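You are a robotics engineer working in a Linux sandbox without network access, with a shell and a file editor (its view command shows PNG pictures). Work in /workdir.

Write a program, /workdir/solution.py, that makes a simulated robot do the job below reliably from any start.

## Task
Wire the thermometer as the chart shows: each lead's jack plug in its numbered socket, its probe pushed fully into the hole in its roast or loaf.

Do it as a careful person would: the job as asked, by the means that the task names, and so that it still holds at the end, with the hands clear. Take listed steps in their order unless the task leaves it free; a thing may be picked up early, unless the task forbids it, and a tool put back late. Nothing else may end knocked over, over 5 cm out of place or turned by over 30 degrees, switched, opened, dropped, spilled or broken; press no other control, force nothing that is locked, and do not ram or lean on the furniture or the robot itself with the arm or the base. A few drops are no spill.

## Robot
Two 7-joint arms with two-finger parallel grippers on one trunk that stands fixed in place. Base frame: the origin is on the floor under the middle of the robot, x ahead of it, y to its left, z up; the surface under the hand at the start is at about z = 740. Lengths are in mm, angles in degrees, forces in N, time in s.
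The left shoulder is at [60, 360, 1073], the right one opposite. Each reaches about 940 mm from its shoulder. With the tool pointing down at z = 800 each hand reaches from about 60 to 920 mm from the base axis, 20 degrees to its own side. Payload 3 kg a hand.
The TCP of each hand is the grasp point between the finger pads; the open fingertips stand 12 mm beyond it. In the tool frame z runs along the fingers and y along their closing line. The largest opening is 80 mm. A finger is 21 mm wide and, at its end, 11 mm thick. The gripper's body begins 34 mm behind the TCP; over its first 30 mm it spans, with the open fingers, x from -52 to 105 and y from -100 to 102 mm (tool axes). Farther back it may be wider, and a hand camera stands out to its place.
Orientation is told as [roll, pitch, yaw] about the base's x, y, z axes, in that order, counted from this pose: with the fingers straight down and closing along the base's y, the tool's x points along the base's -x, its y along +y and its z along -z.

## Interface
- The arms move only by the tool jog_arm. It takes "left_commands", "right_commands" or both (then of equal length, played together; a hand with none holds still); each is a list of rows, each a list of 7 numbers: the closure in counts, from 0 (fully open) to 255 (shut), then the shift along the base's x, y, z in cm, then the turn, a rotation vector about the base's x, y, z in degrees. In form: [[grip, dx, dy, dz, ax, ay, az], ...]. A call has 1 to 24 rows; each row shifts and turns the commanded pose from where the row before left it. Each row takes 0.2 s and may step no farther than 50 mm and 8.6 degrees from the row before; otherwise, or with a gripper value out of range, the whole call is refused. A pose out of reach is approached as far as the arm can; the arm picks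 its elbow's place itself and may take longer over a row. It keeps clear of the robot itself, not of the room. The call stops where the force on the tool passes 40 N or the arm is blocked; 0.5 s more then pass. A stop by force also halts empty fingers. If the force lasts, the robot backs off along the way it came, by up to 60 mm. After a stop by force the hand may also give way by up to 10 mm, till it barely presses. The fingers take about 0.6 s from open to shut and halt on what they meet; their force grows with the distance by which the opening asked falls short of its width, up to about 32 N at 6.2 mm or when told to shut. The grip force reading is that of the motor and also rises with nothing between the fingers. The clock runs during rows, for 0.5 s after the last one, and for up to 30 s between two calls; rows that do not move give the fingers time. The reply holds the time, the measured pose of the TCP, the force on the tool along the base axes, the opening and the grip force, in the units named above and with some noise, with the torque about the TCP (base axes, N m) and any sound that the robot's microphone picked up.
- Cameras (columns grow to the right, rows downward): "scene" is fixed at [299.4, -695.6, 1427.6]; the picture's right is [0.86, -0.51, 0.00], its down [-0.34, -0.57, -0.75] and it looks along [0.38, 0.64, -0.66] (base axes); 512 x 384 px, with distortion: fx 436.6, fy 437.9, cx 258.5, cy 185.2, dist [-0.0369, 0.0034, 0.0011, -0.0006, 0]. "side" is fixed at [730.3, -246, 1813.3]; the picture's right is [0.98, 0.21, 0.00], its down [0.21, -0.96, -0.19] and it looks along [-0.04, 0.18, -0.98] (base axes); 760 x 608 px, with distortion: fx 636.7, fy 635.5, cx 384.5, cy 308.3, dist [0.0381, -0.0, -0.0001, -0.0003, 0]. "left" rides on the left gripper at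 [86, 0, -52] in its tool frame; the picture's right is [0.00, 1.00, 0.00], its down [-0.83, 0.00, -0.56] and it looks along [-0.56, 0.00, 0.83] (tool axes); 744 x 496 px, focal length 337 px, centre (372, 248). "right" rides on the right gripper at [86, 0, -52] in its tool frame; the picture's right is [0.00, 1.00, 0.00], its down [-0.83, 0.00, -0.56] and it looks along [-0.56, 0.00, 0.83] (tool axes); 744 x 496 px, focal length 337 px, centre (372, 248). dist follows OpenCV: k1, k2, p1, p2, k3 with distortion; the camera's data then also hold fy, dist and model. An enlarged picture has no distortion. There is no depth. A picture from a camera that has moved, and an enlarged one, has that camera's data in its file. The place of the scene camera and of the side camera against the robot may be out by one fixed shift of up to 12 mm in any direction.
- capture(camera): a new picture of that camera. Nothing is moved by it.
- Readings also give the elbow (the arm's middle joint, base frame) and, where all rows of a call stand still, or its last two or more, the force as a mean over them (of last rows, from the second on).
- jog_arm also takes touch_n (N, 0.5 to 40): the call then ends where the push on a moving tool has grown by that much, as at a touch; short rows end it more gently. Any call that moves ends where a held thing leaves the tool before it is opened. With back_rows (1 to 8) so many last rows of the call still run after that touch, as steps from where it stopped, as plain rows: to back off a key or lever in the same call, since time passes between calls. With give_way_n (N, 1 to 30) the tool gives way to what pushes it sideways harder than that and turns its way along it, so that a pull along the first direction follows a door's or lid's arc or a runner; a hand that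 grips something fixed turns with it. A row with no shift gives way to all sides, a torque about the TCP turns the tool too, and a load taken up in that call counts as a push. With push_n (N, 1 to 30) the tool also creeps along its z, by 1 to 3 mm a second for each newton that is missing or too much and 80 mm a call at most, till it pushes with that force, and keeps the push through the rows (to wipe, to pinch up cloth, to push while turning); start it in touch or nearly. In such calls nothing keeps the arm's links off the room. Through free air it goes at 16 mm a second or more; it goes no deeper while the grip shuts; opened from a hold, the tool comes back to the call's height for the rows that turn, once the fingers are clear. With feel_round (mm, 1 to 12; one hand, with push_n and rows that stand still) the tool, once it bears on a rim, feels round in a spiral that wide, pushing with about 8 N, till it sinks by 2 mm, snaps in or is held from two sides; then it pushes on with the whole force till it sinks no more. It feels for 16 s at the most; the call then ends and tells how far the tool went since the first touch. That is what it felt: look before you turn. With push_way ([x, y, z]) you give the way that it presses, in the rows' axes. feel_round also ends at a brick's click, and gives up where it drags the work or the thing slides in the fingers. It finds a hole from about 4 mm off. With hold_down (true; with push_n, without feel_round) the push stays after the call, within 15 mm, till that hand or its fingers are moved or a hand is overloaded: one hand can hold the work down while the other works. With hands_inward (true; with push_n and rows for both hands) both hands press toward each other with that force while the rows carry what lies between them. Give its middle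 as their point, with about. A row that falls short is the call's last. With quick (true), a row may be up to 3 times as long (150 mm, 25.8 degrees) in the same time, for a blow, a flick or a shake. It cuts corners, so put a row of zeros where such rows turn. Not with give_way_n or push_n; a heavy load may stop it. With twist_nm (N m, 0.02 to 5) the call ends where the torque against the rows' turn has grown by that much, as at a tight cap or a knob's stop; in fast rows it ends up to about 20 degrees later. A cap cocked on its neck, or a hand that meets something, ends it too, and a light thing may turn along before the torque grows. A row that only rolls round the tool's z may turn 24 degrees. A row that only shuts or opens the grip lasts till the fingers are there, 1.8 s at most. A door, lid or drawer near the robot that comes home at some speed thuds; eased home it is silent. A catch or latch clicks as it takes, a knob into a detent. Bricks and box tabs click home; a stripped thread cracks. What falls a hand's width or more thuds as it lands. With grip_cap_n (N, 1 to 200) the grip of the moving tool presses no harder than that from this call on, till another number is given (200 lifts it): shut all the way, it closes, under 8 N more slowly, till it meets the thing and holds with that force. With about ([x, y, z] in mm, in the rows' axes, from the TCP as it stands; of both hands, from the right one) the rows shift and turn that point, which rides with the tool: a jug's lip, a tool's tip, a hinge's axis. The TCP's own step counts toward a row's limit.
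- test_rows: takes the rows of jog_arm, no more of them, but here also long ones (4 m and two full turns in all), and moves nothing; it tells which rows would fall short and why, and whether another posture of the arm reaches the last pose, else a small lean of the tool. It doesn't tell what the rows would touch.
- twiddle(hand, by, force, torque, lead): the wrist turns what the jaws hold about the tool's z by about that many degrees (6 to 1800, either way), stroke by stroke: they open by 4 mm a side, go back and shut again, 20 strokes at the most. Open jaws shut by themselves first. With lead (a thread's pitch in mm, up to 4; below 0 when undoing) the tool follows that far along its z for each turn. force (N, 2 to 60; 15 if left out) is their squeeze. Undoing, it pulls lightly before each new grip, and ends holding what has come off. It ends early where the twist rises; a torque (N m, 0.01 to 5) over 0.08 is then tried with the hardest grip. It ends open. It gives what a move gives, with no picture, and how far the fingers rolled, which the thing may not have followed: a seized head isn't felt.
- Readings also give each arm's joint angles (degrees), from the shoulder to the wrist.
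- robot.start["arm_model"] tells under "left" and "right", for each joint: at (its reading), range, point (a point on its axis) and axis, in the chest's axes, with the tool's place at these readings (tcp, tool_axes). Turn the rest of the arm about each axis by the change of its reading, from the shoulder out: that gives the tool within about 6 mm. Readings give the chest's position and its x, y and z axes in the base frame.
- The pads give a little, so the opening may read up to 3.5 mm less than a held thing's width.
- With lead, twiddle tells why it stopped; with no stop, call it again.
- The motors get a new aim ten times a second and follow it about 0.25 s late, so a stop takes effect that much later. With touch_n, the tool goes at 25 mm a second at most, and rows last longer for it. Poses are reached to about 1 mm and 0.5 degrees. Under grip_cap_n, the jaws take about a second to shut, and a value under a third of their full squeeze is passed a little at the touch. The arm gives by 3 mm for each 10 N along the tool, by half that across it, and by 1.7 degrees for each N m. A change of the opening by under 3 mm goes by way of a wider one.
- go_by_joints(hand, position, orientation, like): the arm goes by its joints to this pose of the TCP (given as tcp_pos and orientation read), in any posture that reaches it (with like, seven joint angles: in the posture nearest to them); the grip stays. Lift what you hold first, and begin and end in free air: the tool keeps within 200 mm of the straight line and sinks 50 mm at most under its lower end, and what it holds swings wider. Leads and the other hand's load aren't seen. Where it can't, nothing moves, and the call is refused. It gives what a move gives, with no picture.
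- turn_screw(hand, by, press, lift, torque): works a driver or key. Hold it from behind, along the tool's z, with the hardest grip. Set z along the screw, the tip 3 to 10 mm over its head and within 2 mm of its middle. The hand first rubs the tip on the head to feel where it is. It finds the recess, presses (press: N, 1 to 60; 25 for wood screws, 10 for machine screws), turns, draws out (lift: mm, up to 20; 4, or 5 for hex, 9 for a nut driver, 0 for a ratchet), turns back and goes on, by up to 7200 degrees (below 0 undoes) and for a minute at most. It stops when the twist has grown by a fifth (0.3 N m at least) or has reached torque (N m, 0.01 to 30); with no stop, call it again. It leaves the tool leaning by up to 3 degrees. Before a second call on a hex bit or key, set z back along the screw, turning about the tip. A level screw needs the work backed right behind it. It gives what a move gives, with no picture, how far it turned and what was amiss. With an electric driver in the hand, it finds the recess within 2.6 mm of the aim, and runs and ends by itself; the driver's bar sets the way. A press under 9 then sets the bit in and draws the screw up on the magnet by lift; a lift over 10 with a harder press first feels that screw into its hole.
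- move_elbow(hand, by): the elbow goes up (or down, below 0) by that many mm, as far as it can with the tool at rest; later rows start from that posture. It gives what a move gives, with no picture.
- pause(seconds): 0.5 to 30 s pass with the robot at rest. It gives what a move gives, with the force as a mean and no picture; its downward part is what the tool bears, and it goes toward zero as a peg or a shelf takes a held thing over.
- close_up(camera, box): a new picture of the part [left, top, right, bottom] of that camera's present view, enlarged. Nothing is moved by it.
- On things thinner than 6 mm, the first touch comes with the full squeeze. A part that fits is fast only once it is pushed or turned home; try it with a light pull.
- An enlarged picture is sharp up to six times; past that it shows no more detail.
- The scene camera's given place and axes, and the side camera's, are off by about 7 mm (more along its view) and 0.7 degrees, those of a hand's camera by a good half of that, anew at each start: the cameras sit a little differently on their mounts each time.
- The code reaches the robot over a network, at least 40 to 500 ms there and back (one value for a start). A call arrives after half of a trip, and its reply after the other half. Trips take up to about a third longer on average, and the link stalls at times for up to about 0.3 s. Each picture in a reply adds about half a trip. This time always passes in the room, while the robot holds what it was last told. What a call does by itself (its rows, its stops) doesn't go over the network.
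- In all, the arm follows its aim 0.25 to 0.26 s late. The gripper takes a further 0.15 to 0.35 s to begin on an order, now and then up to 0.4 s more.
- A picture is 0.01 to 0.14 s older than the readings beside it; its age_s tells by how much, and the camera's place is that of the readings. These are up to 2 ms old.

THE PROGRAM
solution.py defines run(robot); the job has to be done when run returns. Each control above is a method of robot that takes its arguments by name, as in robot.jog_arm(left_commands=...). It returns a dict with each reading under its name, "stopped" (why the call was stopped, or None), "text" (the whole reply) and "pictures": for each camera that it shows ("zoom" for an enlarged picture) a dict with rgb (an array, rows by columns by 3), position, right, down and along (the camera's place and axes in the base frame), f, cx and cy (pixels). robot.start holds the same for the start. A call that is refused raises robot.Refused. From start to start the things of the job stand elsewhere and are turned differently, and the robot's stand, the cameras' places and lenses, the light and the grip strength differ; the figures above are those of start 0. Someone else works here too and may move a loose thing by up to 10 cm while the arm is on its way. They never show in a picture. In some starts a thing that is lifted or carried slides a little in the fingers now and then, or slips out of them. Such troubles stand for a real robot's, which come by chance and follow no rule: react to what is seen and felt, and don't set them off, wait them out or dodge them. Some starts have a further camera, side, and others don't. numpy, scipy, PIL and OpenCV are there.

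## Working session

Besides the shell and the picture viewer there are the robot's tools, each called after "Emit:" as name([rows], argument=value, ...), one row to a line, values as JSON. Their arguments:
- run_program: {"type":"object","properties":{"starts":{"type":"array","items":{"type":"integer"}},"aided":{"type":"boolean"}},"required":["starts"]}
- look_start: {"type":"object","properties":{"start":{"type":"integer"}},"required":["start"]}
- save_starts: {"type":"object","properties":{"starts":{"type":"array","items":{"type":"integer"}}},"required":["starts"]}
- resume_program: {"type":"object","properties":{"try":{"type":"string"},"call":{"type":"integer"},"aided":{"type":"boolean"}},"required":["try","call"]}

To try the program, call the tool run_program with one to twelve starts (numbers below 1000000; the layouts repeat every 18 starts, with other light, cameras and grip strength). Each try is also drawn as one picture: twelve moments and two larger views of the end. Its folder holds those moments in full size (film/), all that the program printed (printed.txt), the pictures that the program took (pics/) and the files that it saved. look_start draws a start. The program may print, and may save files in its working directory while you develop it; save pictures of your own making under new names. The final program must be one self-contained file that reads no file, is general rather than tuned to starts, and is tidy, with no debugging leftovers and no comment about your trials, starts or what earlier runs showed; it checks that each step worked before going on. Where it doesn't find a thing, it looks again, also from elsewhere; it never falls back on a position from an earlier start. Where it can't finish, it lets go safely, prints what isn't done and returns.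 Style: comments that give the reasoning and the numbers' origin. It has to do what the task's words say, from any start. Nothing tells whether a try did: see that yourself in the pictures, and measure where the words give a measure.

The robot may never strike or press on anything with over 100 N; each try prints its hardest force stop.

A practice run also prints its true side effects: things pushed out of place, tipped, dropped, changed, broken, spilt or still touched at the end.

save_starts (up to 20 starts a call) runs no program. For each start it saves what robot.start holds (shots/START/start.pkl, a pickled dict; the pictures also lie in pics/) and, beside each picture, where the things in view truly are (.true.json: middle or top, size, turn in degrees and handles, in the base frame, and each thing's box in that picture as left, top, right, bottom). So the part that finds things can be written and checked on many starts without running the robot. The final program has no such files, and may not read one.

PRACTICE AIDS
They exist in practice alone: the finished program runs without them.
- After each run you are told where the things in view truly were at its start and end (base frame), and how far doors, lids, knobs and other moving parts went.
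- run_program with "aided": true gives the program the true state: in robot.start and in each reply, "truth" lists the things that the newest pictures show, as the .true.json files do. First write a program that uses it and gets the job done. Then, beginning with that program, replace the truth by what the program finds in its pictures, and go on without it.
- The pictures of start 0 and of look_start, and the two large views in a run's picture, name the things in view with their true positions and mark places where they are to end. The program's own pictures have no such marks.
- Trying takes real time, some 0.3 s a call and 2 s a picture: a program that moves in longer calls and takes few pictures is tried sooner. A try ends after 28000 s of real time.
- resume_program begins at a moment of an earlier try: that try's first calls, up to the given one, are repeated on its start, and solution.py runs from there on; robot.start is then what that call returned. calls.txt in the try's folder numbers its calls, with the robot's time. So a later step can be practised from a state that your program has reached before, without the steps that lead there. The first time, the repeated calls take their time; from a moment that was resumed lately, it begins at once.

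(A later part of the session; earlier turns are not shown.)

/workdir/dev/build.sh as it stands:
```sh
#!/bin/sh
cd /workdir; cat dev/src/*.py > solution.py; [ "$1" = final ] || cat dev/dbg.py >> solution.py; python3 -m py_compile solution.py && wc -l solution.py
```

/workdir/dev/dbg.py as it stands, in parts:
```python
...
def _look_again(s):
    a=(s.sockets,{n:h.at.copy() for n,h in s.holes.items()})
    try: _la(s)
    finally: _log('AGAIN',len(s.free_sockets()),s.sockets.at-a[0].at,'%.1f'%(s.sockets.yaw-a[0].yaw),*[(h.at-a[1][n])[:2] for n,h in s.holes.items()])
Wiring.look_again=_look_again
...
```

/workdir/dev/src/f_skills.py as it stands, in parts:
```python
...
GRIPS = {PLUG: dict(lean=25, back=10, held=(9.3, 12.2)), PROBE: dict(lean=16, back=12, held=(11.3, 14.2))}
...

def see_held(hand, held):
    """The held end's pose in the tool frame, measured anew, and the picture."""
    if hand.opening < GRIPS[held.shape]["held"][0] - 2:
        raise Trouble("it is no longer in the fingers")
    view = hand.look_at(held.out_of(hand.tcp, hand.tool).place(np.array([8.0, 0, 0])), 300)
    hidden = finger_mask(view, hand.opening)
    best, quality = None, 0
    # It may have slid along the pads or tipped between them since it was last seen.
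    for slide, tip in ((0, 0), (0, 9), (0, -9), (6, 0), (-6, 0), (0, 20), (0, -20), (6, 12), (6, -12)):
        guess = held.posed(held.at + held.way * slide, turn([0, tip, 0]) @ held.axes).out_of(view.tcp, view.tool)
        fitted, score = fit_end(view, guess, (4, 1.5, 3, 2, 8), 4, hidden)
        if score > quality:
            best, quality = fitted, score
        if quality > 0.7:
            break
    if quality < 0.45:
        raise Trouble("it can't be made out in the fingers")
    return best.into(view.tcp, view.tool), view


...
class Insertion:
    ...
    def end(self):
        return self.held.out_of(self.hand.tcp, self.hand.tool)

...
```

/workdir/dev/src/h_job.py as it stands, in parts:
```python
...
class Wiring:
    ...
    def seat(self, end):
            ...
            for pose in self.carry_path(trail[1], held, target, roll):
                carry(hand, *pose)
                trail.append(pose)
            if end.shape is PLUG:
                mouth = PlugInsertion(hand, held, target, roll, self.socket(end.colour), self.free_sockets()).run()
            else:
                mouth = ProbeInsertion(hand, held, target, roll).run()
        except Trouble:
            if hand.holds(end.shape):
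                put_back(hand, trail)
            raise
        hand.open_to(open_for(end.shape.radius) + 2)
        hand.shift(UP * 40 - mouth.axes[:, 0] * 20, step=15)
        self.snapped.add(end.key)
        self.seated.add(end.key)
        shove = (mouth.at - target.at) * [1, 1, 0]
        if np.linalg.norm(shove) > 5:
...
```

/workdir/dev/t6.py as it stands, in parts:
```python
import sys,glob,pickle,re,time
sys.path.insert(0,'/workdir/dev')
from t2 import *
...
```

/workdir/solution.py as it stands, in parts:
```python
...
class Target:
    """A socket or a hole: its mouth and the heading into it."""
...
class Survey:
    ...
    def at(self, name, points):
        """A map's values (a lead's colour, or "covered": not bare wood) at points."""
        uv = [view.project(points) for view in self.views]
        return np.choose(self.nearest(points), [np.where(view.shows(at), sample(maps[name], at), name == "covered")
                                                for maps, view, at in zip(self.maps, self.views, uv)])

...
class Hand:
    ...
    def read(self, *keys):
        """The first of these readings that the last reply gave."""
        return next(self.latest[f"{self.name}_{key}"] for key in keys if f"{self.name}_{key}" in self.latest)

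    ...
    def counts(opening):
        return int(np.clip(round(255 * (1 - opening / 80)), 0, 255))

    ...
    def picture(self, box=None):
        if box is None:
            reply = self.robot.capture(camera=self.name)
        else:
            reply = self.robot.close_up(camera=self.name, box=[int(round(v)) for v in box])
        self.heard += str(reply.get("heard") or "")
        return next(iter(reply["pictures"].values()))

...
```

```bash
cd /workdir && cat dev/src/d_ends.py dev/src/g_layout.py
```

```text
# ------------------------------------------------------------------- the ends of a lead

class Shape:
    """A lead's end: an eight-sided coloured body with a metal point ahead and a black boot
    behind.  The sizes were measured in the pictures."""

    def __init__(self, name, body, radius, point):
        self.name, self.body, self.radius, self.point = name, body, radius, point

        def sections(sides, *radii):
            angles = np.arange(sides) * 2 * np.pi / sides
            return np.array([(x, r * np.cos(a), r * np.sin(a)) for x, r in radii for a in angles])

        # Corners about the body's middle, x toward the point.
        self.corners = sections(8, (-body / 2, radius), (body / 2, radius))
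        self.boot = sections(16, (-body / 2, 3.97), (-body / 2 - 8, 2.6))
        self.lying = TABLE + radius - 0.3       # height of the axis on the table


PLUG = Shape("plug", body=28, radius=6.32, point=14)
PROBE = Shape("probe", body=44, radius=7.33, point=48)
CABLE_RADIUS = 1.9
LEAD_REACH = 430        # between the bodies' middles, with slack left in the 490 mm of cable


class End:
    """A plug or a probe at a pose: `at` is the middle of its body."""

    def __init__(self, colour, shape, at, axes):
        self.colour, self.shape, self.at, self.axes = colour, shape, np.array(at, float), axes

    def __str__(self):
        return f"{self.colour} {self.shape.name}"

    @property
    def key(self):
        return self.colour, self.shape

    @property
    def way(self):
        return self.axes[:, 0]

    @property
    def yaw(self):
        return heading(self.way)

    @property
    def nose_up(self):
        return np.degrees(np.arcsin(self.way[2]))

    @property
    def tip(self):
        return self.at + self.way * (self.shape.body / 2 + self.shape.point)

    def place(self, local):
        return self.at + local @ self.axes.T

    def distance(self, points):
        """From its outline to points, seen from above; zero on or under it."""
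        half = self.shape.body / 2
        ahead, left, _ = np.moveaxis((points - self.at) @ frame(self.yaw), -1, 0)
        return np.min([np.hypot(np.clip(ahead, rear, front) - ahead, np.maximum(np.abs(left) - radius, 0))
                       for rear, front, radius in ((-half, half, self.shape.radius), (-half - 8, 0, 3.5),
                                                   (0, half + self.shape.point, 2))], 0)

    def spine(self):
        """Points along its axis, from the boot to the point."""
        half = self.shape.body / 2
        return self.place(grid(np.arange(-half - 8, half + self.shape.point + 1, 4), [0], [0]))

    def posed(self, at, axes):
        return End(self.colour, self.shape, at, axes)

    def out_of(self, origin, axes):
        """A pose told in a frame (the tool's), now told in the base frame."""
        return self.posed(origin + axes @ self.at, axes @ self.axes)

    def into(self, origin, axes):
        return self.posed((self.at - origin) @ axes, axes.T @ self.axes)


def blackness(rgb):
    return np.clip((115 - rgb.max(2).astype(np.float32)) / 50, 0, 1)


def fit_end(view, end, spread, reach, hidden):
    """Fit the outlines of an end's body and boot to a picture.

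    `spread`: how far `end` may be out (ahead, left, up in mm; heading, nose up in degrees);
    `reach`: mm to search across the line of sight.  Returns the end and the fit's quality."""
    scale = view.scale(end.at)
    coloured = blur(tint(view.rgb, end.colour), 0.7)
    black = blur(blackness(view.rgb), 0.7) * (1 - coloured)
    layers = np.dstack([coloured, black])
    shades = blur(np.log(view.rgb + 20.0), 0.7)
    level = frame(end.yaw)

    def moved(x):
        rotation = turn(UP * x[3]) @ turn(-level[:, 1] * x[4])
        return end.posed(end.at + level @ x[:3], rotation @ end.axes @ turn([x[5], 0, 0]))

    def silhouette(x):
        """Points of both outlines in the end's own frame, with normals and the part's number."""
        there, parts = moved(x), []
        for label, corners in enumerate((end.shape.corners, end.shape.boot)):
            uv = view.project(there.place(corners)).astype(np.float32)
            hull = cv2.convexHull(uv, returnPoints=False)[:, 0]
            for a, b in zip(hull, np.roll(hull, -1)):
                side = uv[b] - uv[a]
                count = int(np.linalg.norm(side) / scale + 0.5)     # a point to the mm
                for share in (np.arange(count) + 0.5) / max(count, 1):
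                    parts.append(np.r_[corners[a] + share * (corners[b] - corners[a]), side[1], -side[0], label])
        parts = np.array(parts)
        points, normals, labels = parts[:, :3], unit(parts[:, 3:5]), parts[:, 5].astype(int)
        uv = view.project(there.place(points))
        # The nearer part covers the other's outline, and the cable covers both.
        boot_nearer = (view.eye - there.place(end.shape.boot[0])) @ there.way < 0
        cable = np.array([(x - end.shape.body / 2, y, z) for x in (-7, -18) for y in (-2, 2) for z in (-2, 2)])
        keep = np.ones(len(uv), bool)
        for cover, covered in ((end.shape.boot, labels == 0), (cable, labels >= 0)) if boot_nearer else (
                (end.shape.corners, labels == 1), (cable, labels == 1)):
            hull = cv2.convexHull(view.project(there.place(cover)).astype(np.float32))
            keep &= ~covered | [cv2.pointPolygonTest(hull, (float(u), float(v)), False) < 0 for u, v in uv]
        return points[keep], normals[keep], labels[keep]

    def in_sight(uv):
        return view.shows(uv, 2) & (sample(hidden, uv) == 0)

    def pick(values, labels):
        """Each outline point's own layer: colour for the body, black for the boot."""
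        return np.where(labels == 0, values[..., 0], values[..., 1])

    # Slide the outline over the picture first: the edge fit only finds its way from near by.
    points, normals, labels = silhouette(np.zeros(6))
    sight = unit(end.at - view.eye)
    across = unit(np.cross(sight, view.axes[:, 1]))
    steps = np.linspace(-reach, reach, 2 * int(min(reach / 0.5, 30)) + 1)
    slides = np.array(list(itertools.product(steps, steps))) @ [across, np.cross(sight, across)]
    uv = view.project(end.place(points) + slides[:, None])
    inner, outer = (uv + normals * max(1.5, scale) * s for s in (-1, 1))
    fill = pick(sample(layers, inner), labels) * in_sight(inner)
    spill = pick(sample(layers, outer), labels) * in_sight(outer)
    start = np.r_[slides[((fill - spill) @ np.where(labels == 0, 1, 0.5)).argmax()] @ level, 0, 0, 0]

    def outline(x):
        points, normals, labels = silhouette(x)
        keep = in_sight(view.project(moved(x).place(points)) + normals * 0.4 * scale)
        return lambda p: view.project(moved(p).place(points[keep])), normals[keep], labels[keep]

    def strength(uv, labels):
        """A change of shade counts where the part's colour ends."""
        layer = pick(sample(layers, uv), labels[:, None])
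        layer = np.pad(layer, ((0, 0), (2, 2)), mode="edge")
        change = np.linalg.norm(np.diff(sample(shades, uv), axis=1), axis=2)
        return np.clip(layer[:, :-5] - layer[:, 5:], 0, 1) * change / 0.1

    reaches = [max(2.0, k * scale) for k in (2.0, 1.5, 1.0, 0.7, 0.4, 0.4)]
    x, quality = fit_edges(outline, strength, start, np.r_[spread, 20.0], reaches)
    return moved(x), quality


# ------------------------------------------------------------------ room for the hand

class Block:
    """An upright box on the table that the hand must keep off: `ahead` is its range along
    the target's heading, `half` its half width."""

    def __init__(self, name, target, ahead, half, top):
        self.name, self.axes, self.top = name, target.axes, top
        self.middle = np.r_[target.at[:2], TABLE] + self.axes[:, 0] * np.mean(ahead)
        self.half = np.array([np.ptp(ahead) / 2, half, top - TABLE])

    def distance(self, points):
        """Of the nearest point; below zero where one is inside."""
        out = np.abs((points - self.middle) @ self.axes) - self.half
        return (np.linalg.norm(np.maximum(out, 0), axis=1) + np.minimum(out.max(1), 0)).min()

    def corners(self):
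        return self.middle + np.array(list(itertools.product((-1, 1), (-1, 1), (0, 1)))) * self.half @ self.axes.T


def box_points(*ranges):
    return np.array(list(itertools.product(*(np.linspace(a, b, int((b - a) / 11) + 2) for a, b in ranges))))


# The gripper in the tool frame, found by touching the table with it at many tilts: the wide
# body, a narrow housing that stands out opposite the camera, and the camera.
GRIPPER = np.concatenate([box_points((-24, 24), (-102, 102), (-100, -34)),
                          box_points((-52.5, -24), (-20, 20), (-100, -45)),
                          box_points((76, 98), (-25, 25), (-80, -44))])


def clearance(tcp, tool, opening, blocks):
    """The least distance between the hand at this pose and the blocks."""
    finger = np.concatenate(FINGER + [(FINGER[1] + FINGER[1][::-1]) / 2]) + [0, opening / 2, 0]
    points = tcp + np.concatenate([GRIPPER, finger, finger * [1, -1, 1]]) @ tool.T
    return min(block.distance(points) for block in blocks)


# ------------------------------------------------------------- the table seen from above

class Survey:
    """The table in front of the roasts, from one picture by each hand."""

    def __init__(self, views, blocks, homes):
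        """`homes` are the ends that should be seated; `seated` keeps those that are."""
        self.views, self.maps = views, []
        self.seated = [end for end in homes if any(self.shows_seated(view, end) for view in views)]
        for view in views:
            hidden = finger_mask(view, 80)
            for block in blocks:        # the foods have the leads' colours too
                fill_hull(hidden, view.project(block.corners()))
            maps = {colour: tint(view.rgb, colour) * (1 - hidden) for colour in COLOURS}
            for end in self.seated:
                body = np.zeros_like(hidden)
                fill_hull(body, view.project(end.place(end.shape.corners * [1.5, 1.8, 1.8])))
                maps[end.colour] *= 1 - body
            # The wood's hue varies by 0.15; floor, board and tins differ from it by 0.3 or more.
            hue = blur(np.dstack(ratios(view.rgb)), 1)
            under = grid(np.arange(540, 700, 10), view.eye[1] + np.arange(-150, 150, 10), [TABLE])
            other = np.linalg.norm(hue - np.median(sample(hue, view.project(under)), 0), axis=2) > 0.22
            self.maps.append(dict(maps, hidden=hidden, black=blackness(view.rgb) * (1 - hidden),
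                                  covered=(other * (1 - hidden)).astype(np.float32)))
        # The table's front edge: coming from the robot, where the wood begins.
        self.middle = np.mean([view.eye[1] for view in views])
        xs = np.arange(420, 640, 2.0)
        covered = self.at("covered", grid(xs, self.middle + np.arange(-350, 350, 10), [TABLE]))
        self.edge = xs[(covered.reshape(len(xs), -1).mean(1) < 0.5).argmax()]

    @staticmethod
    def shows_seated(view, end):
        """Whether the rear of its body, which is not seen against the food, is about in place."""
        rear = end.place(grid(np.arange(2, 13) - end.shape.body / 2, (-4, 0, 4), [0]))
        uv = view.project(rear + grid(np.arange(-8, 13, 4), np.arange(-8, 9, 2), [0])[:, None])
        return (sample(tint(view.rgb, end.colour), uv) * view.shows(uv)).mean(1).max() > 0.7

    def nearest(self, points):
        return np.argmin([np.abs(points[..., 1] - view.eye[1]) for view in self.views], 0)

    def at(self, name, points):
        """A map's values (a lead's colour, or "covered": not bare wood) at points."""
        uv = [view.project(points) for view in self.views]
        return np.choose(self.nearest(points), [np.where(view.shows(at), sample(maps[name], at), name == "covered")
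                                                for maps, view, at in zip(self.maps, self.views, uv)])

    def foreign(self, colour, points):
        """Whether other leads lie at these points, 0 to 1."""
        return np.max([self.at(other, points) for other in COLOURS if other != colour], 0)

    def trace(self, end):
        """[(point, heading)] every 10 mm along the cable behind an end, as far as it shows."""
        at, yaw = end.place(np.array([-end.shape.body / 2 - 8, 0, 0])), end.yaw + 180
        at[2], found, misses = TABLE + 3, [], 0
        bends = np.arange(-40, 41, 5)
        while misses < 3 and len(found) < 20:       # another cable may cross it
            ways = np.array([frame(yaw + bend)[:, 0] for bend in bends])
            share = self.at(end.colour, at + ways[:, None] * np.arange(4, 17, 2)[:, None]).mean(1)
            best = (share - 0.003 * np.abs(bends)).argmax()
            at, yaw = at + 10 * ways[best], yaw + bends[best]
            misses = 0 if share[best] > 0.45 else misses + 1
            if not misses:
                found.append((at, yaw))
        return found

    def guesses(self, colour, shape):
        """[(score, end)]: the best places for this end, best first."""
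        xs, ys = np.arange(self.edge - 20, 860, 2.0), self.middle + np.arange(-490, 490, 2.0)
        places = np.stack(np.meshgrid(xs, ys, [shape.lying], indexing="ij"), -1)[:, :, 0]
        flat = self.at(colour, places)
        # Wider than a cable (3.8 mm), yet no large patch such as a board, and with wood near it.
        places = places[(cv2.blur(flat, (5, 5)) > 0.55) & (cv2.blur(flat, (19, 19)) < 0.6)
                        & (cv2.blur(self.at("covered", places), (35, 35)) < 0.7)]
        half, r = shape.body / 2, shape.radius
        parts = [grid(np.linspace(2 - half, half - 2, 9), (-0.55 * r, 0, 0.55 * r), [0]),   # the body
                 grid(np.linspace(-half, half, 7), (-r - 3.5, r + 3.5), [0]),               # beside it
                 grid([half + 3, half + 6, -half - 3], (-4, 4), (-r, r)),                   # past its ends
                 grid([-half - 3, -half - 5, -half - 7], [0], [0]),                         # the boot
                 grid([-half - 13, -half - 18], (-3, -1, 1, 3), [-2])]                      # the cable
        cuts = np.cumsum([len(part) for part in parts])[:-1]
        found = []
        for k, view in enumerate(self.views):
            own = places[self.nearest(places) == k]
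            for yaw in range(0, 360 * bool(len(own)), 8):
                uv = view.project(own[:, None] + np.concatenate(parts) @ frame(yaw).T)
                body, beside, past, boot, cable = np.split(sample(self.maps[k][colour], uv), cuts, axis=1)
                boot = (sample(self.maps[k]["black"], uv[:, cuts[2]:cuts[3]]) * (1 - boot)).max(1)
                # Seen aslant, either the top or the bottom rim of an end face lengthens the body.
                past = past.reshape(len(own), -1, 2).min(2).mean(1)
                score = (2 * body.mean(1) - 1 - 0.5 * beside.mean(1) - past
                         + 0.3 * boot + 0.2 * cable.reshape(len(own), 2, -1).max(2).mean(1))
                found += [(score[i], own[i], yaw) for i in np.argsort(-score)[:40] if score[i] > 0.3]
        best = []
        for score, at, yaw in sorted(found, key=lambda f: -f[0]):
            if len(best) < 3 and all(np.linalg.norm(at - other.at) > 25 for _, other in best):
                best.append((score, End(colour, shape, at, frame(yaw))))
        return best

    def find(self, colour, shapes, doubted):
        """The loose ends of one lead; one that can't be seen is left out.  `doubted` are
        earlier finds that a close look did not bear out."""
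        def worth(choice):
            ends = [end for _, end in choice if end]
            clash = len(ends) == 2 and np.linalg.norm(ends[0].at - ends[1].at) < 16
            doubts = sum(end.key == other.key and np.linalg.norm(end.at - other.at) < 15
                         for end in ends for other in doubted)
            return sum(score for score, _ in choice) - 9 * clash - 0.3 * doubts

        # An end in full view scores about 1.4, a half hidden one 1; a raised cable up to 0.6.
        options = [self.guesses(colour, shape) + [(0.7, None)] for shape in shapes]
        ends = []
        for _, end in max(itertools.product(*options), key=worth):
            if end:
                k = self.nearest(end.at)
                end = fit_end(self.views[k], end, (3, 3, 1, 5, 3), 1, self.maps[k]["hidden"])[0]
                ends.append(end.posed(end.at, frame(end.yaw)))      # a tilt does not show from so far
        return ends


# ------------------------------------------------------------------ getting at the ends

def footprint(at, yaw, radius):
    """The ground that the open fingertips take up on both sides of what they are to grip."""
    across = np.arange(radius + 1.5, radius + 18, 1.5)
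    return np.r_[at[:2], TABLE + 2] + grid(np.arange(-10, 13, 1.5), np.r_[across, -across], [0]) @ frame(yaw).T


def lane(target):
    """The ground that a seated end and the raised loop of its cable keep the hand from."""
    return target.at + grid(np.arange(-190, -20, 10), np.arange(-35, 36, 10), [0]) @ target.axes.T


class Layout:
    """The loose ends at one moment: what is in the way of each, and how to free it."""

    def __init__(self, survey, loose, blocks, missed):
        self.survey, self.loose, self.blocks = survey, loose, blocks
        self.missed = missed            # places where the fingers have come down in vain

    def near(self, end, points, margin=0):
        """The other loose ends within `margin` of these points."""
        return [other for other in self.loose if other is not end and other.distance(points).min() <= margin]

    def misses(self, at):
        return sum(np.linalg.norm((at - place)[:2]) < 8 for place in self.missed)

    def landing(self, end):
        return footprint(grasp_pose(end)[0], end.yaw, end.shape.radius)

    def cover(self, end):
        """How far an end has to be drawn back to come out from under other cables."""
        back = np.arange(end.shape.point + end.shape.body + 8.0)
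        crossed = self.survey.foreign(end.colour, end.tip - np.outer(back, end.way)) > 0.6
        return back[crossed].max() + 12 if crossed.sum() > 2 else 0

    def raking(self, end):
        """For an end that lies too near the tins for the hand's wide body: the pose to land in
        behind it, how far to draw, and the ground that it sweeps.  None if it can be gripped as it lies."""
        tcp, tool = grasp_pose(end)
        need = next((d for d in range(0, 200, 4) if clearance(tcp - [d, 0, 0], tool, 20, self.blocks) > 4), 200)
        if need == 0:
            return None
        # Drawn by its neck it keeps its heading; drawn by its body it turns toward the robot,
        # where the wrists can't follow.  The fingertips' rear edge is 9 mm from the TCP.
        neck = end.at - end.way * (end.shape.body / 2 + 16)
        poses = [self.rake_pose(np.r_[at[0] + behind, at[1], FINGERTIPS_DOWN])
                 for at, behind in ((neck, 17), (neck, 12), (neck, 7), (end.at, end.shape.radius + 11))]
        start, tool = max(poses, key=lambda pose: min(clearance(*pose, 0, self.blocks), 3) - 3 * self.misses(pose[0]))
        swept = end.spine()[:, None] - grid(np.arange(0, need + 38, 6), [0], [0])
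        return (start, tool), start[0] - end.at[0] + need, swept.reshape(-1, 3)

    def rake_pose(self, at):
        """With the hand's wide body turned away from whatever stands tall near it."""
        tall = [block for block in self.blocks if block.name != "tin"]
        return at, max((tool_pose(yaw, RAKE_LEAN) for yaw in (0, 5, -5, 10, -10, 15, -15)),
                       key=lambda tool: min(clearance(at, tool, 0, tall), 15))

    def pinches(self, end):
        """[(cost, place, heading, radius)]: where its body or cable can be pinched, best first."""
        half, cover = end.shape.body / 2, self.cover(end)
        spots = [(abs(x) / 40, end.at + end.way * x, end.yaw, end.shape.radius) for x in (0, 6 - half, half - 6)
                 if half + end.shape.point - x > cover]
        spots += [(1 + k / 4, at, yaw, CABLE_RADIUS) for k, (at, yaw) in enumerate(self.survey.trace(end)[1:12])]
        found = []
        for cost, at, yaw, radius in spots:
            landing = footprint(at, yaw, radius)
            between = at + grid(np.arange(-10, 11), (-radius, 0, radius), [0]) @ frame(yaw).T
            if not self.near(end, landing):
                # A finger that rests on another cable still gets hold of a body, but not of a cable.
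                cost += self.survey.foreign(end.colour, landing).mean() * (40 if radius == CABLE_RADIUS else 6)
                cost += 30 * self.survey.foreign(end.colour, between).mean() + 3 * self.misses(at)
                found.append((cost, at, yaw, radius))
        return sorted(found, key=lambda spot: spot[0])

    def free_places(self, end, goal, anchor, keep_off):
        """The end as it might be laid, best first: on bare wood away from the table's edge, clear
        of the other ends, near its `goal`, within the cable's reach of the lead's other end
        `anchor` (a loose one would merely follow), and off the (weight, points) of `keep_off`."""
        places = grid(goal.at[0] - np.arange(105, 230, 12), end.at[1] + np.arange(-240, 241, 12), [end.shape.lying])
        span = max(LEAD_REACH, np.linalg.norm((end.at - anchor.at)[:2]))
        stretch = np.maximum(np.linalg.norm((places - anchor.at)[:, :2], axis=1) - span, 0)
        options = []
        # Both wrists turn at least 100 degrees either way, and the cable turns it back a little.
        for yaw in [-60, 60] + ([end.yaw] if abs(end.yaw) < 100 else []):
            model = end.posed(np.zeros(3), frame(yaw))
            spines = places[:, None] + model.spine()
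            around = places[:, None] + grid(np.arange(-35, 36, 5), np.arange(-30, 31, 5), [-4]) @ model.axes.T
            change = np.linalg.norm((places - end.at)[:, :2], axis=1) / 100 + abs(wrap(yaw - end.yaw)) / 60
            cost = (change + 9 * (change < 0.35) + np.abs(places[:, 1] - goal.at[1]) / 400
                    + 8 * self.survey.at("covered", around).mean(1) + stretch / (100 if anchor in self.loose else 5)
                    + np.maximum(self.survey.edge + 85 - places[:, 0], 0) / 10)
            for other in self.loose:
                if other is not end:
                    cost += np.maximum(38 - other.distance(spines).min(1), 0) / 6
            for weight, points in keep_off:
                cost += weight * np.clip(1.5 - KDTree(points[:, :2]).query(spines[..., :2])[0].min(1) / 14, 0, 1)
            options += [(cost[i], model.posed(places[i], model.axes)) for i in np.argsort(cost)[:40]]
        for _, laid in sorted(options, key=lambda option: option[0]):
            if clearance(*grasp_pose(laid), 20, self.blocks) > 10:
                yield laid

    def moves(self, end, places):
        """(cost, radius, path) for laying an end at one of `places`, best first.  The path: pinch,
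        draw it out from under other cables, lift it over the other ends, carry."""
        draw = -self.cover(end) * frame(end.yaw)[:, 0]
        places = list(itertools.islice(places, 4))
        for (cost, at, yaw, radius), laid in itertools.product(self.pinches(end), places):
            swing = wrap(laid.yaw - end.yaw)
            yaw = wrap(yaw + swing / 2 + np.array([0, 180]))
            yaw = yaw[np.abs(yaw).argmin()] - swing / 2     # the fingers fit either way round
            start = np.r_[at[:2], UPRIGHT_DOWN]
            lifted = start + draw + UP * 35
            there = np.r_[(laid.at + turn(UP * swing) @ (at - end.at))[:2], lifted[2]]
            path = [(position, tool_pose(yaw + share * swing, 0)) for position, share in (
                (start, 0), (start + draw + UP * 3, 0), (lifted, 0), ((lifted + there) / 2, 0.5), (there, 1))]
            if all(clearance(*pose, 20, self.blocks) > 4 for pose in path + [(there - UP * 35, path[-1][1])]):
                yield cost, radius, path
```

```bash
cd /workdir && python3 - <<'E'
import sys
sys.path.insert(0,'/workdir/dev'); from sub import *
sub('f_skills.py',('''def see_held(hand, held):
    """The held end's pose in the tool frame, measured anew, and the picture."""
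    if hand.opening < GRIPS[held.shape]["held"][0] - 2:
''','''def holds(hand, shape):
    return hand.grip == hand.counts(0) and hand.opening > GRIPS[shape]["held"][0] - 2


def see_held(hand, held):
    """The held end's pose in the tool frame, measured anew, and the picture."""
    if not holds(hand, held.shape):
'''))
sub('h_job.py',('hand.holds(end.shape)','holds(hand, end.shape)'))
s=open('dev/dbg.py').read()
s=s.replace("a=(s.sockets,{n:h.at.copy() for n,h in s.holes.items()})","a=(Target(s.sockets.at,s.sockets.yaw),{n:h.at.copy() for n,h in s.holes.items()},{n:h.yaw for n,h in s.holes.items()})").replace("*[(h.at-a[1][n])[:2] for n,h in s.holes.items()])","*[np.r_[(h.at-a[1][n])[:2],h.yaw-a[2][n]] for n,h in s.holes.items()])")
open('dev/dbg.py','w').write(s)
E
dev/build.sh; python3 -m pyflakes solution.py 2>/dev/null | head; cat dev/t2.py | head -40; grep -n "left the tool" -r runs/*/log.txt | head -5
```

```text
1949 solution.py
"""offline planner test on saved survey pictures"""
import re
from ortho import *
class FakeHand:
    def __init__(s,n): s.name=n
    def reaches(s,p): return True
def job_of(run):
    log=open(sorted(glob.glob(f'/workdir/runs/*{run}'))[-1]+'/log.txt').read()
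    j=Wiring.__new__(Wiring); j.hands={n:FakeHand(n) for n in HANDS}
    c=[l for l in log.split('\n') if 'CHART' in l][0]; j.chart=eval(c[c.index('CHART')+6:c.index(')]')+2])
    H=eval(re.sub(r'(\d) ?\]',r'\1]',c[c.index('{'):]).replace('array','np.array')); j.holes={k:Target(*v) for k,v in H.items()}
    m=re.findall(r'circ \[([^\]]*)\] yaw (\S+)',log[:log.index('CHART')]); m=[x for x in m if abs(float(x[0].split()[2])-784.5)>0.15][-1]
    j.sockets=Target(list(map(float,m[0].split())),float(m[1])); j.middle=j.sockets.at[1]
    n=list(j.holes); j.tins={h:(f,Target((j.holes[f[0]].at+j.holes[f[1]].at)/2,j.holes[f[0]].yaw)) for h,f in zip(HANDS,(n[:2],n[2:]))}
    j.snapped=set(ENDS); j.seated=set(); j.effort=dict.fromkeys(ENDS,0); j.relaid=dict.fromkeys(ENDS,0); j.raked=dict.fromkeys(ENDS,0); j.awkward=set(); j.doubted=[]; j.missed=[]
    return j
def layout_of(j,views):
    sv=Survey(views,j.fixtures(),[j.at_home(*k) for k in j.snapped]); j.seated={e.key for e in sv.seated}
    loose=[e for c in COLOURS for e in sv.find(c,[s for s in (PLUG,PROBE) if (c,s) not in j.seated],[])]
    return Layout(sv,loose,j.blocks(),[])
if __name__=='__main__':
  ims=[];lab=[]; a=sys.argv[1:]
  for run,sel in zip(a[::2],a[1::2]):
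    V=views_of(run)
    for i in map(int,sel.split(',')):
        if i>=len(V): continue
        j=job_of(run); t0=time.time(); lay=layout_of(j,V[i]); t1=time.time()
        im,px=mosaic(V[i]); P=lambda pts,col,closed=False,w=1:cv2.polylines(im,[(px(np.array(pts))*16).astype(np.int32)],closed,col,w,cv2.LINE_AA,4)
        for e in lay.loose: P(e.spine()[[0,-1]],(255,255,255)); 
        txt=[]
        j.seat=lambda e:txt.append(f'seat {e}')
        j.rake=lambda e,s,d:(txt.append(f'rake {e} {d:.0f}'),P([s,s-[d,0,0]],(255,0,255),w=2))
        def mv(e,m):
            txt.append(f'move {e} cost {m[0][0]:.1f} r {m[0][1]}'); P([p for p,_ in m[0][2]],(255,255,0),w=2)
            for p,t in (m[0][2][0],m[0][2][-1]): P([p+t[:,1]*22,p-t[:,1]*22],(0,0,0),w=2)
        j.move=mv
        r=j.choose(lay); t2=time.time()
        if r: r[1]()
        lab.append(f"{run[-1]}#{i} {len(j.seated)}+{len(lay.loose)} for {r and r[0]}: {' '.join(txt)}"); ims.append(im); print(lab[-1],'%.1f %.1f'%(t1-t0,t2-t1))
  cv2.imwrite('/workdir/view/a.png',montage(ims,2,930,lab))
runs/029_start44/log.txt:330:[275] carry r 6 g 255 [0 0 60.8] touch=8 -> [603.9 -440.2 811.9] [0 -16 -98] F [0 0.4 0.1] w 0.0 row 6 (right hand): the held thing left the tool T [605 -479 748] 90
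runs/032_start73/log.txt:415:[332] _seat2>carry r 5 g 255 [0 0 56.9] touch=8 -> [652.6 -177.8 813.5] [0 -25 -91] F [0.6 0.5 1.1] w 0.0 row 5 (right hand): the held thing left the tool T [655 -191 747] 90
runs/038_start54/log.txt:403:[312] push_home>straighten r 7 g 255 [-1.6 0 -2.4] [0 -5 0] -> [743.1 -58.5 806.3] [0 -31 -2] F [-2 -2.4 1.6] w 3.6 row 3 (right hand): the held thing left the tool T [761 -59 787] 92
```

Emit:
run_program(starts=[74,75,76,77,78,79,80,81,82,83,84,85], aided=true)

```text
start 74: the program ran to its end; ended at 3110 s after 1665 calls; force stops 0; side effects: none; picture: runs/041_start74/film.png
truly, at the start (base frame, mm): blue probe lead middle [642.0, 82.0, 743.0]; blue jack plug middle [644.0, 354.0, 746.0], turned -179.0 degrees; blue probe middle [633.0, -213.0, 747.0], turned -89.0 degrees; yellow probe lead middle [571.0, 109.0, 742.0]; yellow jack plug middle [559.0, -162.0, 746.0], turned 179.0 degrees; yellow probe middle [584.0, 405.0, 747.0], turned -3.0 degrees; green probe lead middle [701.0, 127.0, 742.0]; green jack plug middle [706.0, -143.0, 746.0], turned -177.0 degrees; green probe middle [696.0, 423.0, 747.0], turned 0.0 degrees; red probe lead middle [628.0, -88.0, 742.0]; red jack plug middle [582.0, 179.0, 746.0], turned -167.0 degrees; red probe middle [679.0, -379.0, 747.0], turned 9.0 degrees
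truly, at the end (base frame, mm): blue probe lead middle [665.0, 35.0, 760.0]; blue jack plug middle [797.0, 110.0, 788.0], turned -80.0 degrees; blue probe middle [748.0, -140.0, 785.0], turned -87.0 degrees; yellow probe lead middle [648.0, 104.0, 758.0]; yellow jack plug middle [804.0, 73.0, 788.0], turned -83.0 degrees; yellow probe middle [754.0, 241.0, 785.0], turned -39.0 degrees; green probe lead middle [686.0, 168.0, 761.0]; green jack plug middle [810.0, 35.0, 788.0], turned 101.0 degrees; green probe middle [745.0, 381.0, 785.0], turned -88.0 degrees; red probe lead middle [666.0, -102.0, 763.0]; red jack plug middle [815.0, -2.0, 788.0], turned -82.0 degrees; red probe middle [755.0, -279.0, 785.0], turned -87.0 degrees; beef roast middle [827.0, 383.0, 786.0], turned -88.0 degrees; meat loaf middle [842.0, -275.0, 780.0], turned -87.0 degrees; pork roast middle [833.0, -135.0, 782.0], turned -87.0 degrees; bread loaf middle [843.0, 244.0, 794.0], turned -88.0 degrees
[86] yellow plug: it did not snap home
[174] red plug: it did not snap home
[259] yellow plug: it did not snap home
[352] red plug: it did not snap home
[457] blue plug: it did not snap home
[668] red plug: it did not snap home
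[797] green plug: it did not snap home
[886] green plug: it did not snap home
[1046] green plug: the pin did not find the socket
[1150] green plug: it did not snap home
[1224] green plug: the pin did not find the socket
[1272] green plug: it can't be made out in the fingers
[1665] All four leads are wired.
16:s-yl 104:s-rl 192:s-yl 277:s-rl 370:r-bl 383:s-bl 475:s-bl 534:s-yl 598:s-rl 686:m-br 705:r-gl 717:r-gl 730:s-gl 815:s-gl 904:s-rl 978:s-gl 1064:s-gl 1168:s-gl 1242:s-gl 1290:s-gl 1390:s-br 1450:r-gr 1463:r-rr 1476:s-rr 1534:m-gr 1555:s-yr 1612:s-gr

start 75: the program ran to its end; ended at 5026 s after 2525 calls; force stops 0; side effects: none; picture: runs/041_start75/film.png
truly, at the start (base frame, mm): blue probe lead middle [646.0, -23.0, 742.0]; blue jack plug middle [640.0, 248.0, 746.0], turned -177.0 degrees; blue probe middle [654.0, -319.0, 747.0], turned 1.0 degrees; yellow probe lead middle [595.0, 62.0, 742.0]; yellow jack plug middle [583.0, -209.0, 746.0], turned 179.0 degrees; yellow probe middle [610.0, 358.0, 747.0], turned -4.0 degrees; green probe lead middle [689.0, 56.0, 742.0]; green jack plug middle [680.0, -215.0, 746.0], turned 180.0 degrees; green probe middle [699.0, 352.0, 747.0], turned -3.0 degrees; red probe lead middle [563.0, -19.0, 742.0]; red jack plug middle [577.0, 251.0, 746.0], turned 179.0 degrees; red probe middle [548.0, -315.0, 747.0], turned -4.0 degrees; bread loaf middle [842.0, 208.0, 794.0], turned -86.0 degrees; beef roast middle [826.0, 348.0, 786.0], turned -86.0 degrees; roasting tin middle [835.0, 278.0, 749.0], turned -86.0 degrees; grey thermometer middle [813.0, 10.0, 804.0], turned -90.0 degrees
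truly, at the end (base frame, mm): blue probe lead middle [619.0, -61.0, 743.0]; blue jack plug middle [749.0, 88.0, 747.0], turned -90.0 degrees; blue probe middle [657.0, -328.0, 748.0], turned -177.0 degrees; yellow probe lead middle [626.0, 93.0, 748.0]; yellow jack plug middle [756.0, -76.0, 749.0], turned -110.0 degrees; yellow probe middle [608.0, 373.0, 748.0], turned 4.0 degrees; green probe lead middle [631.0, 67.0, 743.0]; green jack plug middle [675.0, -145.0, 747.0], turned -119.0 degrees; green probe middle [703.0, 344.0, 748.0], turned -4.0 degrees; red probe lead middle [542.0, -133.0, 742.0]; red jack plug middle [702.0, -1.0, 747.0], turned -88.0 degrees; red probe middle [608.0, -376.0, 748.0], turned -145.0 degrees; beef roast middle [826.0, 348.0, 786.0], turned -86.0 degrees; bread loaf middle [842.0, 208.0, 794.0], turned -86.0 degrees; meat loaf middle [857.0, -331.0, 780.0], turned -91.0 degrees; pork roast middle [856.0, -191.0, 782.0], turned -91.0 degrees
[85] blue plug: it did not snap home
[167] yellow plug: it did not snap home
[252] red plug: it did not snap home
[343] yellow plug: it did not snap home
[431] red plug: it did not snap home
[520] blue plug: it did not snap home
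[621] green plug: it did not snap home
[707] green plug: it did not snap home
[798] yellow plug: it did not snap home
[887] blue plug: it did not snap home
[979] red plug: it did not snap home
[1073] green plug: it did not snap home
[1161] blue plug: it did not snap home
[1252] yellow plug: it did not snap home
[1340] red plug: it did not snap home
[1428] green plug: it did not snap home
[1519] yellow plug: it did not snap home
[1610] red plug: it did not snap home
[1718] red plug: it did not snap home
[1813] red plug: it did not snap home
[1906] green plug: it did not snap home
[1928] blue plug: no hand reaches both it and its place
[2009] yellow plug: it did not snap home
[2031] red plug: no hand reaches both it and its place
[2057] green plug: no hand reaches both it and its place
[2083] yellow plug: no hand reaches both it and its place
[2122] blue plug: no hand reaches both it and its place
[2163] red plug: no hand reaches both it and its place
[2209] green plug: no hand reaches both it and its place
[2321] yellow plug: it did not snap home
[2349] yellow plug: no hand reaches both it and its place
[2407] blue plug: no hand reaches both it and its place
[2475] green plug: no hand reaches both it and its place
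[2523] blue plug: no hand reaches both it and its place
[2525] Not done: the blue plug
[2525] Not done: the blue probe
[2525] Not done: the yellow plug
[2525] Not done: the yellow probe
[2525] Not done: the green plug
[2525] Not done: the green probe
[2525] Not done: the red plug
[2525] Not done: the red probe
16:s-bl 103:s-yl 185:s-rl 270:s-yl 361:s-rl 449:s-bl 538:r-gl 551:s-gl 639:s-gl 725:s-yl 816:s-bl 905:s-rl 997:s-gl 1091:s-bl 1179:s-yl 1270:s-rl 1358:s-gl 1446:s-yl 1537:s-rl 1628:m-rr 1647:s-rl 1736:s-rl 1831:s-gl 1924:s-bl 1944:s-yl 2027:s-rl 2047:s-gl 2073:s-yl 2099:m-bl 2118:s-bl 2138:m-rl 2159:s-rl 2179:m-gl 2199:s-gl 2225:m-yl 2246:s-yl 2339:s-yl 2365:m-bl 2384:m-rl 2403:s-bl 2423:m-yl 2444:m-gl 2465:s-gl 2491:m-bl 2519:s-bl

start 76: the program ran to its end; ended at 2279 s after 1203 calls; force stops 0; side effects: none; picture: runs/041_start76/film.png
truly, at the start (base frame, mm): blue probe lead middle [671.0, 29.0, 743.0]; blue jack plug middle [635.0, 296.0, 746.0], turned -79.0 degrees; blue probe middle [680.0, -267.0, 747.0], turned 1.0 degrees; yellow probe lead middle [574.0, 184.0, 742.0]; yellow jack plug middle [547.0, -86.0, 746.0], turned 176.0 degrees; yellow probe middle [605.0, 478.0, 747.0], turned -7.0 degrees; green probe lead middle [651.0, 129.0, 742.0]; green jack plug middle [664.0, -141.0, 746.0], turned -178.0 degrees; green probe middle [649.0, 425.0, 747.0], turned 2.0 degrees; red probe lead middle [645.0, 175.0, 743.0]; red jack plug middle [709.0, 437.0, 746.0], turned 173.0 degrees; red probe middle [612.0, -113.0, 747.0], turned 7.0 degrees; meat loaf middle [822.0, -230.0, 780.0], turned -97.0 degrees; pork roast middle [835.0, -91.0, 782.0], turned -97.0 degrees; roasting tin middle [830.0, -161.0, 749.0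], turned -97.0 degrees
truly, at the end (base frame, mm): blue probe lead middle [685.0, -8.0, 755.0]; blue jack plug middle [774.0, 158.0, 788.0], turned 91.0 degrees; blue probe middle [751.0, -81.0, 785.0], turned -97.0 degrees; yellow probe lead middle [628.0, 183.0, 759.0]; yellow jack plug middle [775.0, 120.0, 788.0], turned -100.0 degrees; yellow probe middle [770.0, 300.0, 785.0], turned 55.0 degrees; green probe lead middle [665.0, 231.0, 759.0]; green jack plug middle [777.0, 82.0, 788.0], turned 95.0 degrees; green probe middle [758.0, 440.0, 785.0], turned -87.0 degrees; red probe lead middle [655.0, -30.0, 761.0]; red jack plug middle [778.0, 44.0, 788.0], turned -90.0 degrees; red probe middle [736.0, -220.0, 785.0], turned 84.0 degrees; meat loaf middle [823.0, -230.0, 780.0], turned -97.0 degrees; beef roast middle [840.0, 446.0, 786.0], turned -86.0 degrees; pork roast middle [836.0, -91.0, 782.0], turned -97.0 degrees; bread loaf middle [859.0, 306.0, 794.0], turned -86.0 degrees
[166] blue plug: it did not snap home
[355] red plug: it did not snap home
[447] red plug: it did not snap home
[560] red plug: it slipped out of the fingers
[647] red plug: it did not snap home
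[737] red plug: it did not snap home
[834] red plug: it did not snap home
[1203] All four leads are wired.
18:s-yl 95:s-bl 184:s-bl 254:m-rr 273:r-rl 286:s-rl 373:s-rl 465:r-gl 478:s-gl 548:s-rl 578:s-rl 665:s-rl 755:s-rl 852:s-rl 917:m-gr 938:s-yr 996:s-gr 1054:m-rr 1073:r-br 1086:s-br 1146:s-rr

start 77: the program ran to its end; ended at 1877 s after 956 calls; force stops 0; side effects: none; picture: runs/041_start77/film.png
truly, at the start (base frame, mm): blue probe lead middle [625.0, 55.0, 742.0]; blue jack plug middle [622.0, 325.0, 746.0], turned -177.0 degrees; blue probe middle [633.0, -241.0, 747.0], turned 0.0 degrees; yellow probe lead middle [548.0, -2.0, 742.0]; yellow jack plug middle [532.0, -273.0, 746.0], turned 178.0 degrees; yellow probe middle [567.0, 293.0, 747.0], turned -5.0 degrees; green probe lead middle [664.0, 52.0, 742.0]; green jack plug middle [665.0, -219.0, 746.0], turned -178.0 degrees; green probe middle [663.0, 348.0, 747.0], turned -1.0 degrees; red probe lead middle [635.0, -75.0, 743.0]; red jack plug middle [618.0, 196.0, 746.0], turned -89.0 degrees; red probe middle [648.0, -371.0, 747.0], turned 2.0 degrees; bread loaf middle [872.0, 219.0, 794.0], turned -82.0 degrees; grey thermometer middle [813.0, 10.0, 804.0], turned -90.0 degrees; beef roast middle [844.0, 357.0, 786.0], turned -82.0 degrees; roasting tin middle [859.0, 288.0, 749.0], turned -82.0 degrees
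truly, at the end (base frame, mm): blue probe lead middle [664.0, -12.0, 757.0]; blue jack plug middle [772.0, 67.0, 788.0], turned 88.0 degrees; blue probe middle [736.0, -188.0, 785.0], turned 93.0 degrees; yellow probe lead middle [638.0, 81.0, 758.0]; yellow jack plug middle [772.0, 29.0, 788.0], turned 120.0 degrees; yellow probe middle [786.0, 207.0, 785.0], turned -66.0 degrees; green probe lead middle [670.0, 124.0, 765.0]; green jack plug middle [770.0, -9.0, 788.0], turned 85.0 degrees; green probe middle [764.0, 345.0, 785.0], turned -82.0 degrees; red probe lead middle [653.0, -136.0, 760.0]; red jack plug middle [769.0, -47.0, 788.0], turned -92.0 degrees; red probe middle [745.0, -327.0, 785.0], turned -87.0 degrees; pork roast middle [821.0, -183.0, 782.0], turned -87.0 degrees; meat loaf middle [832.0, -322.0, 780.0], turned -87.0 degrees; beef roast middle [845.0, 357.0, 786.0], turned -82.0 degrees; roasting tin middle [827.0, -252.0, 749.0], turned -87.0 degrees
[169] blue plug: it did not snap home
[259] red plug: it did not snap home
[351] red plug: it did not snap home
[442] red plug: it did not snap home
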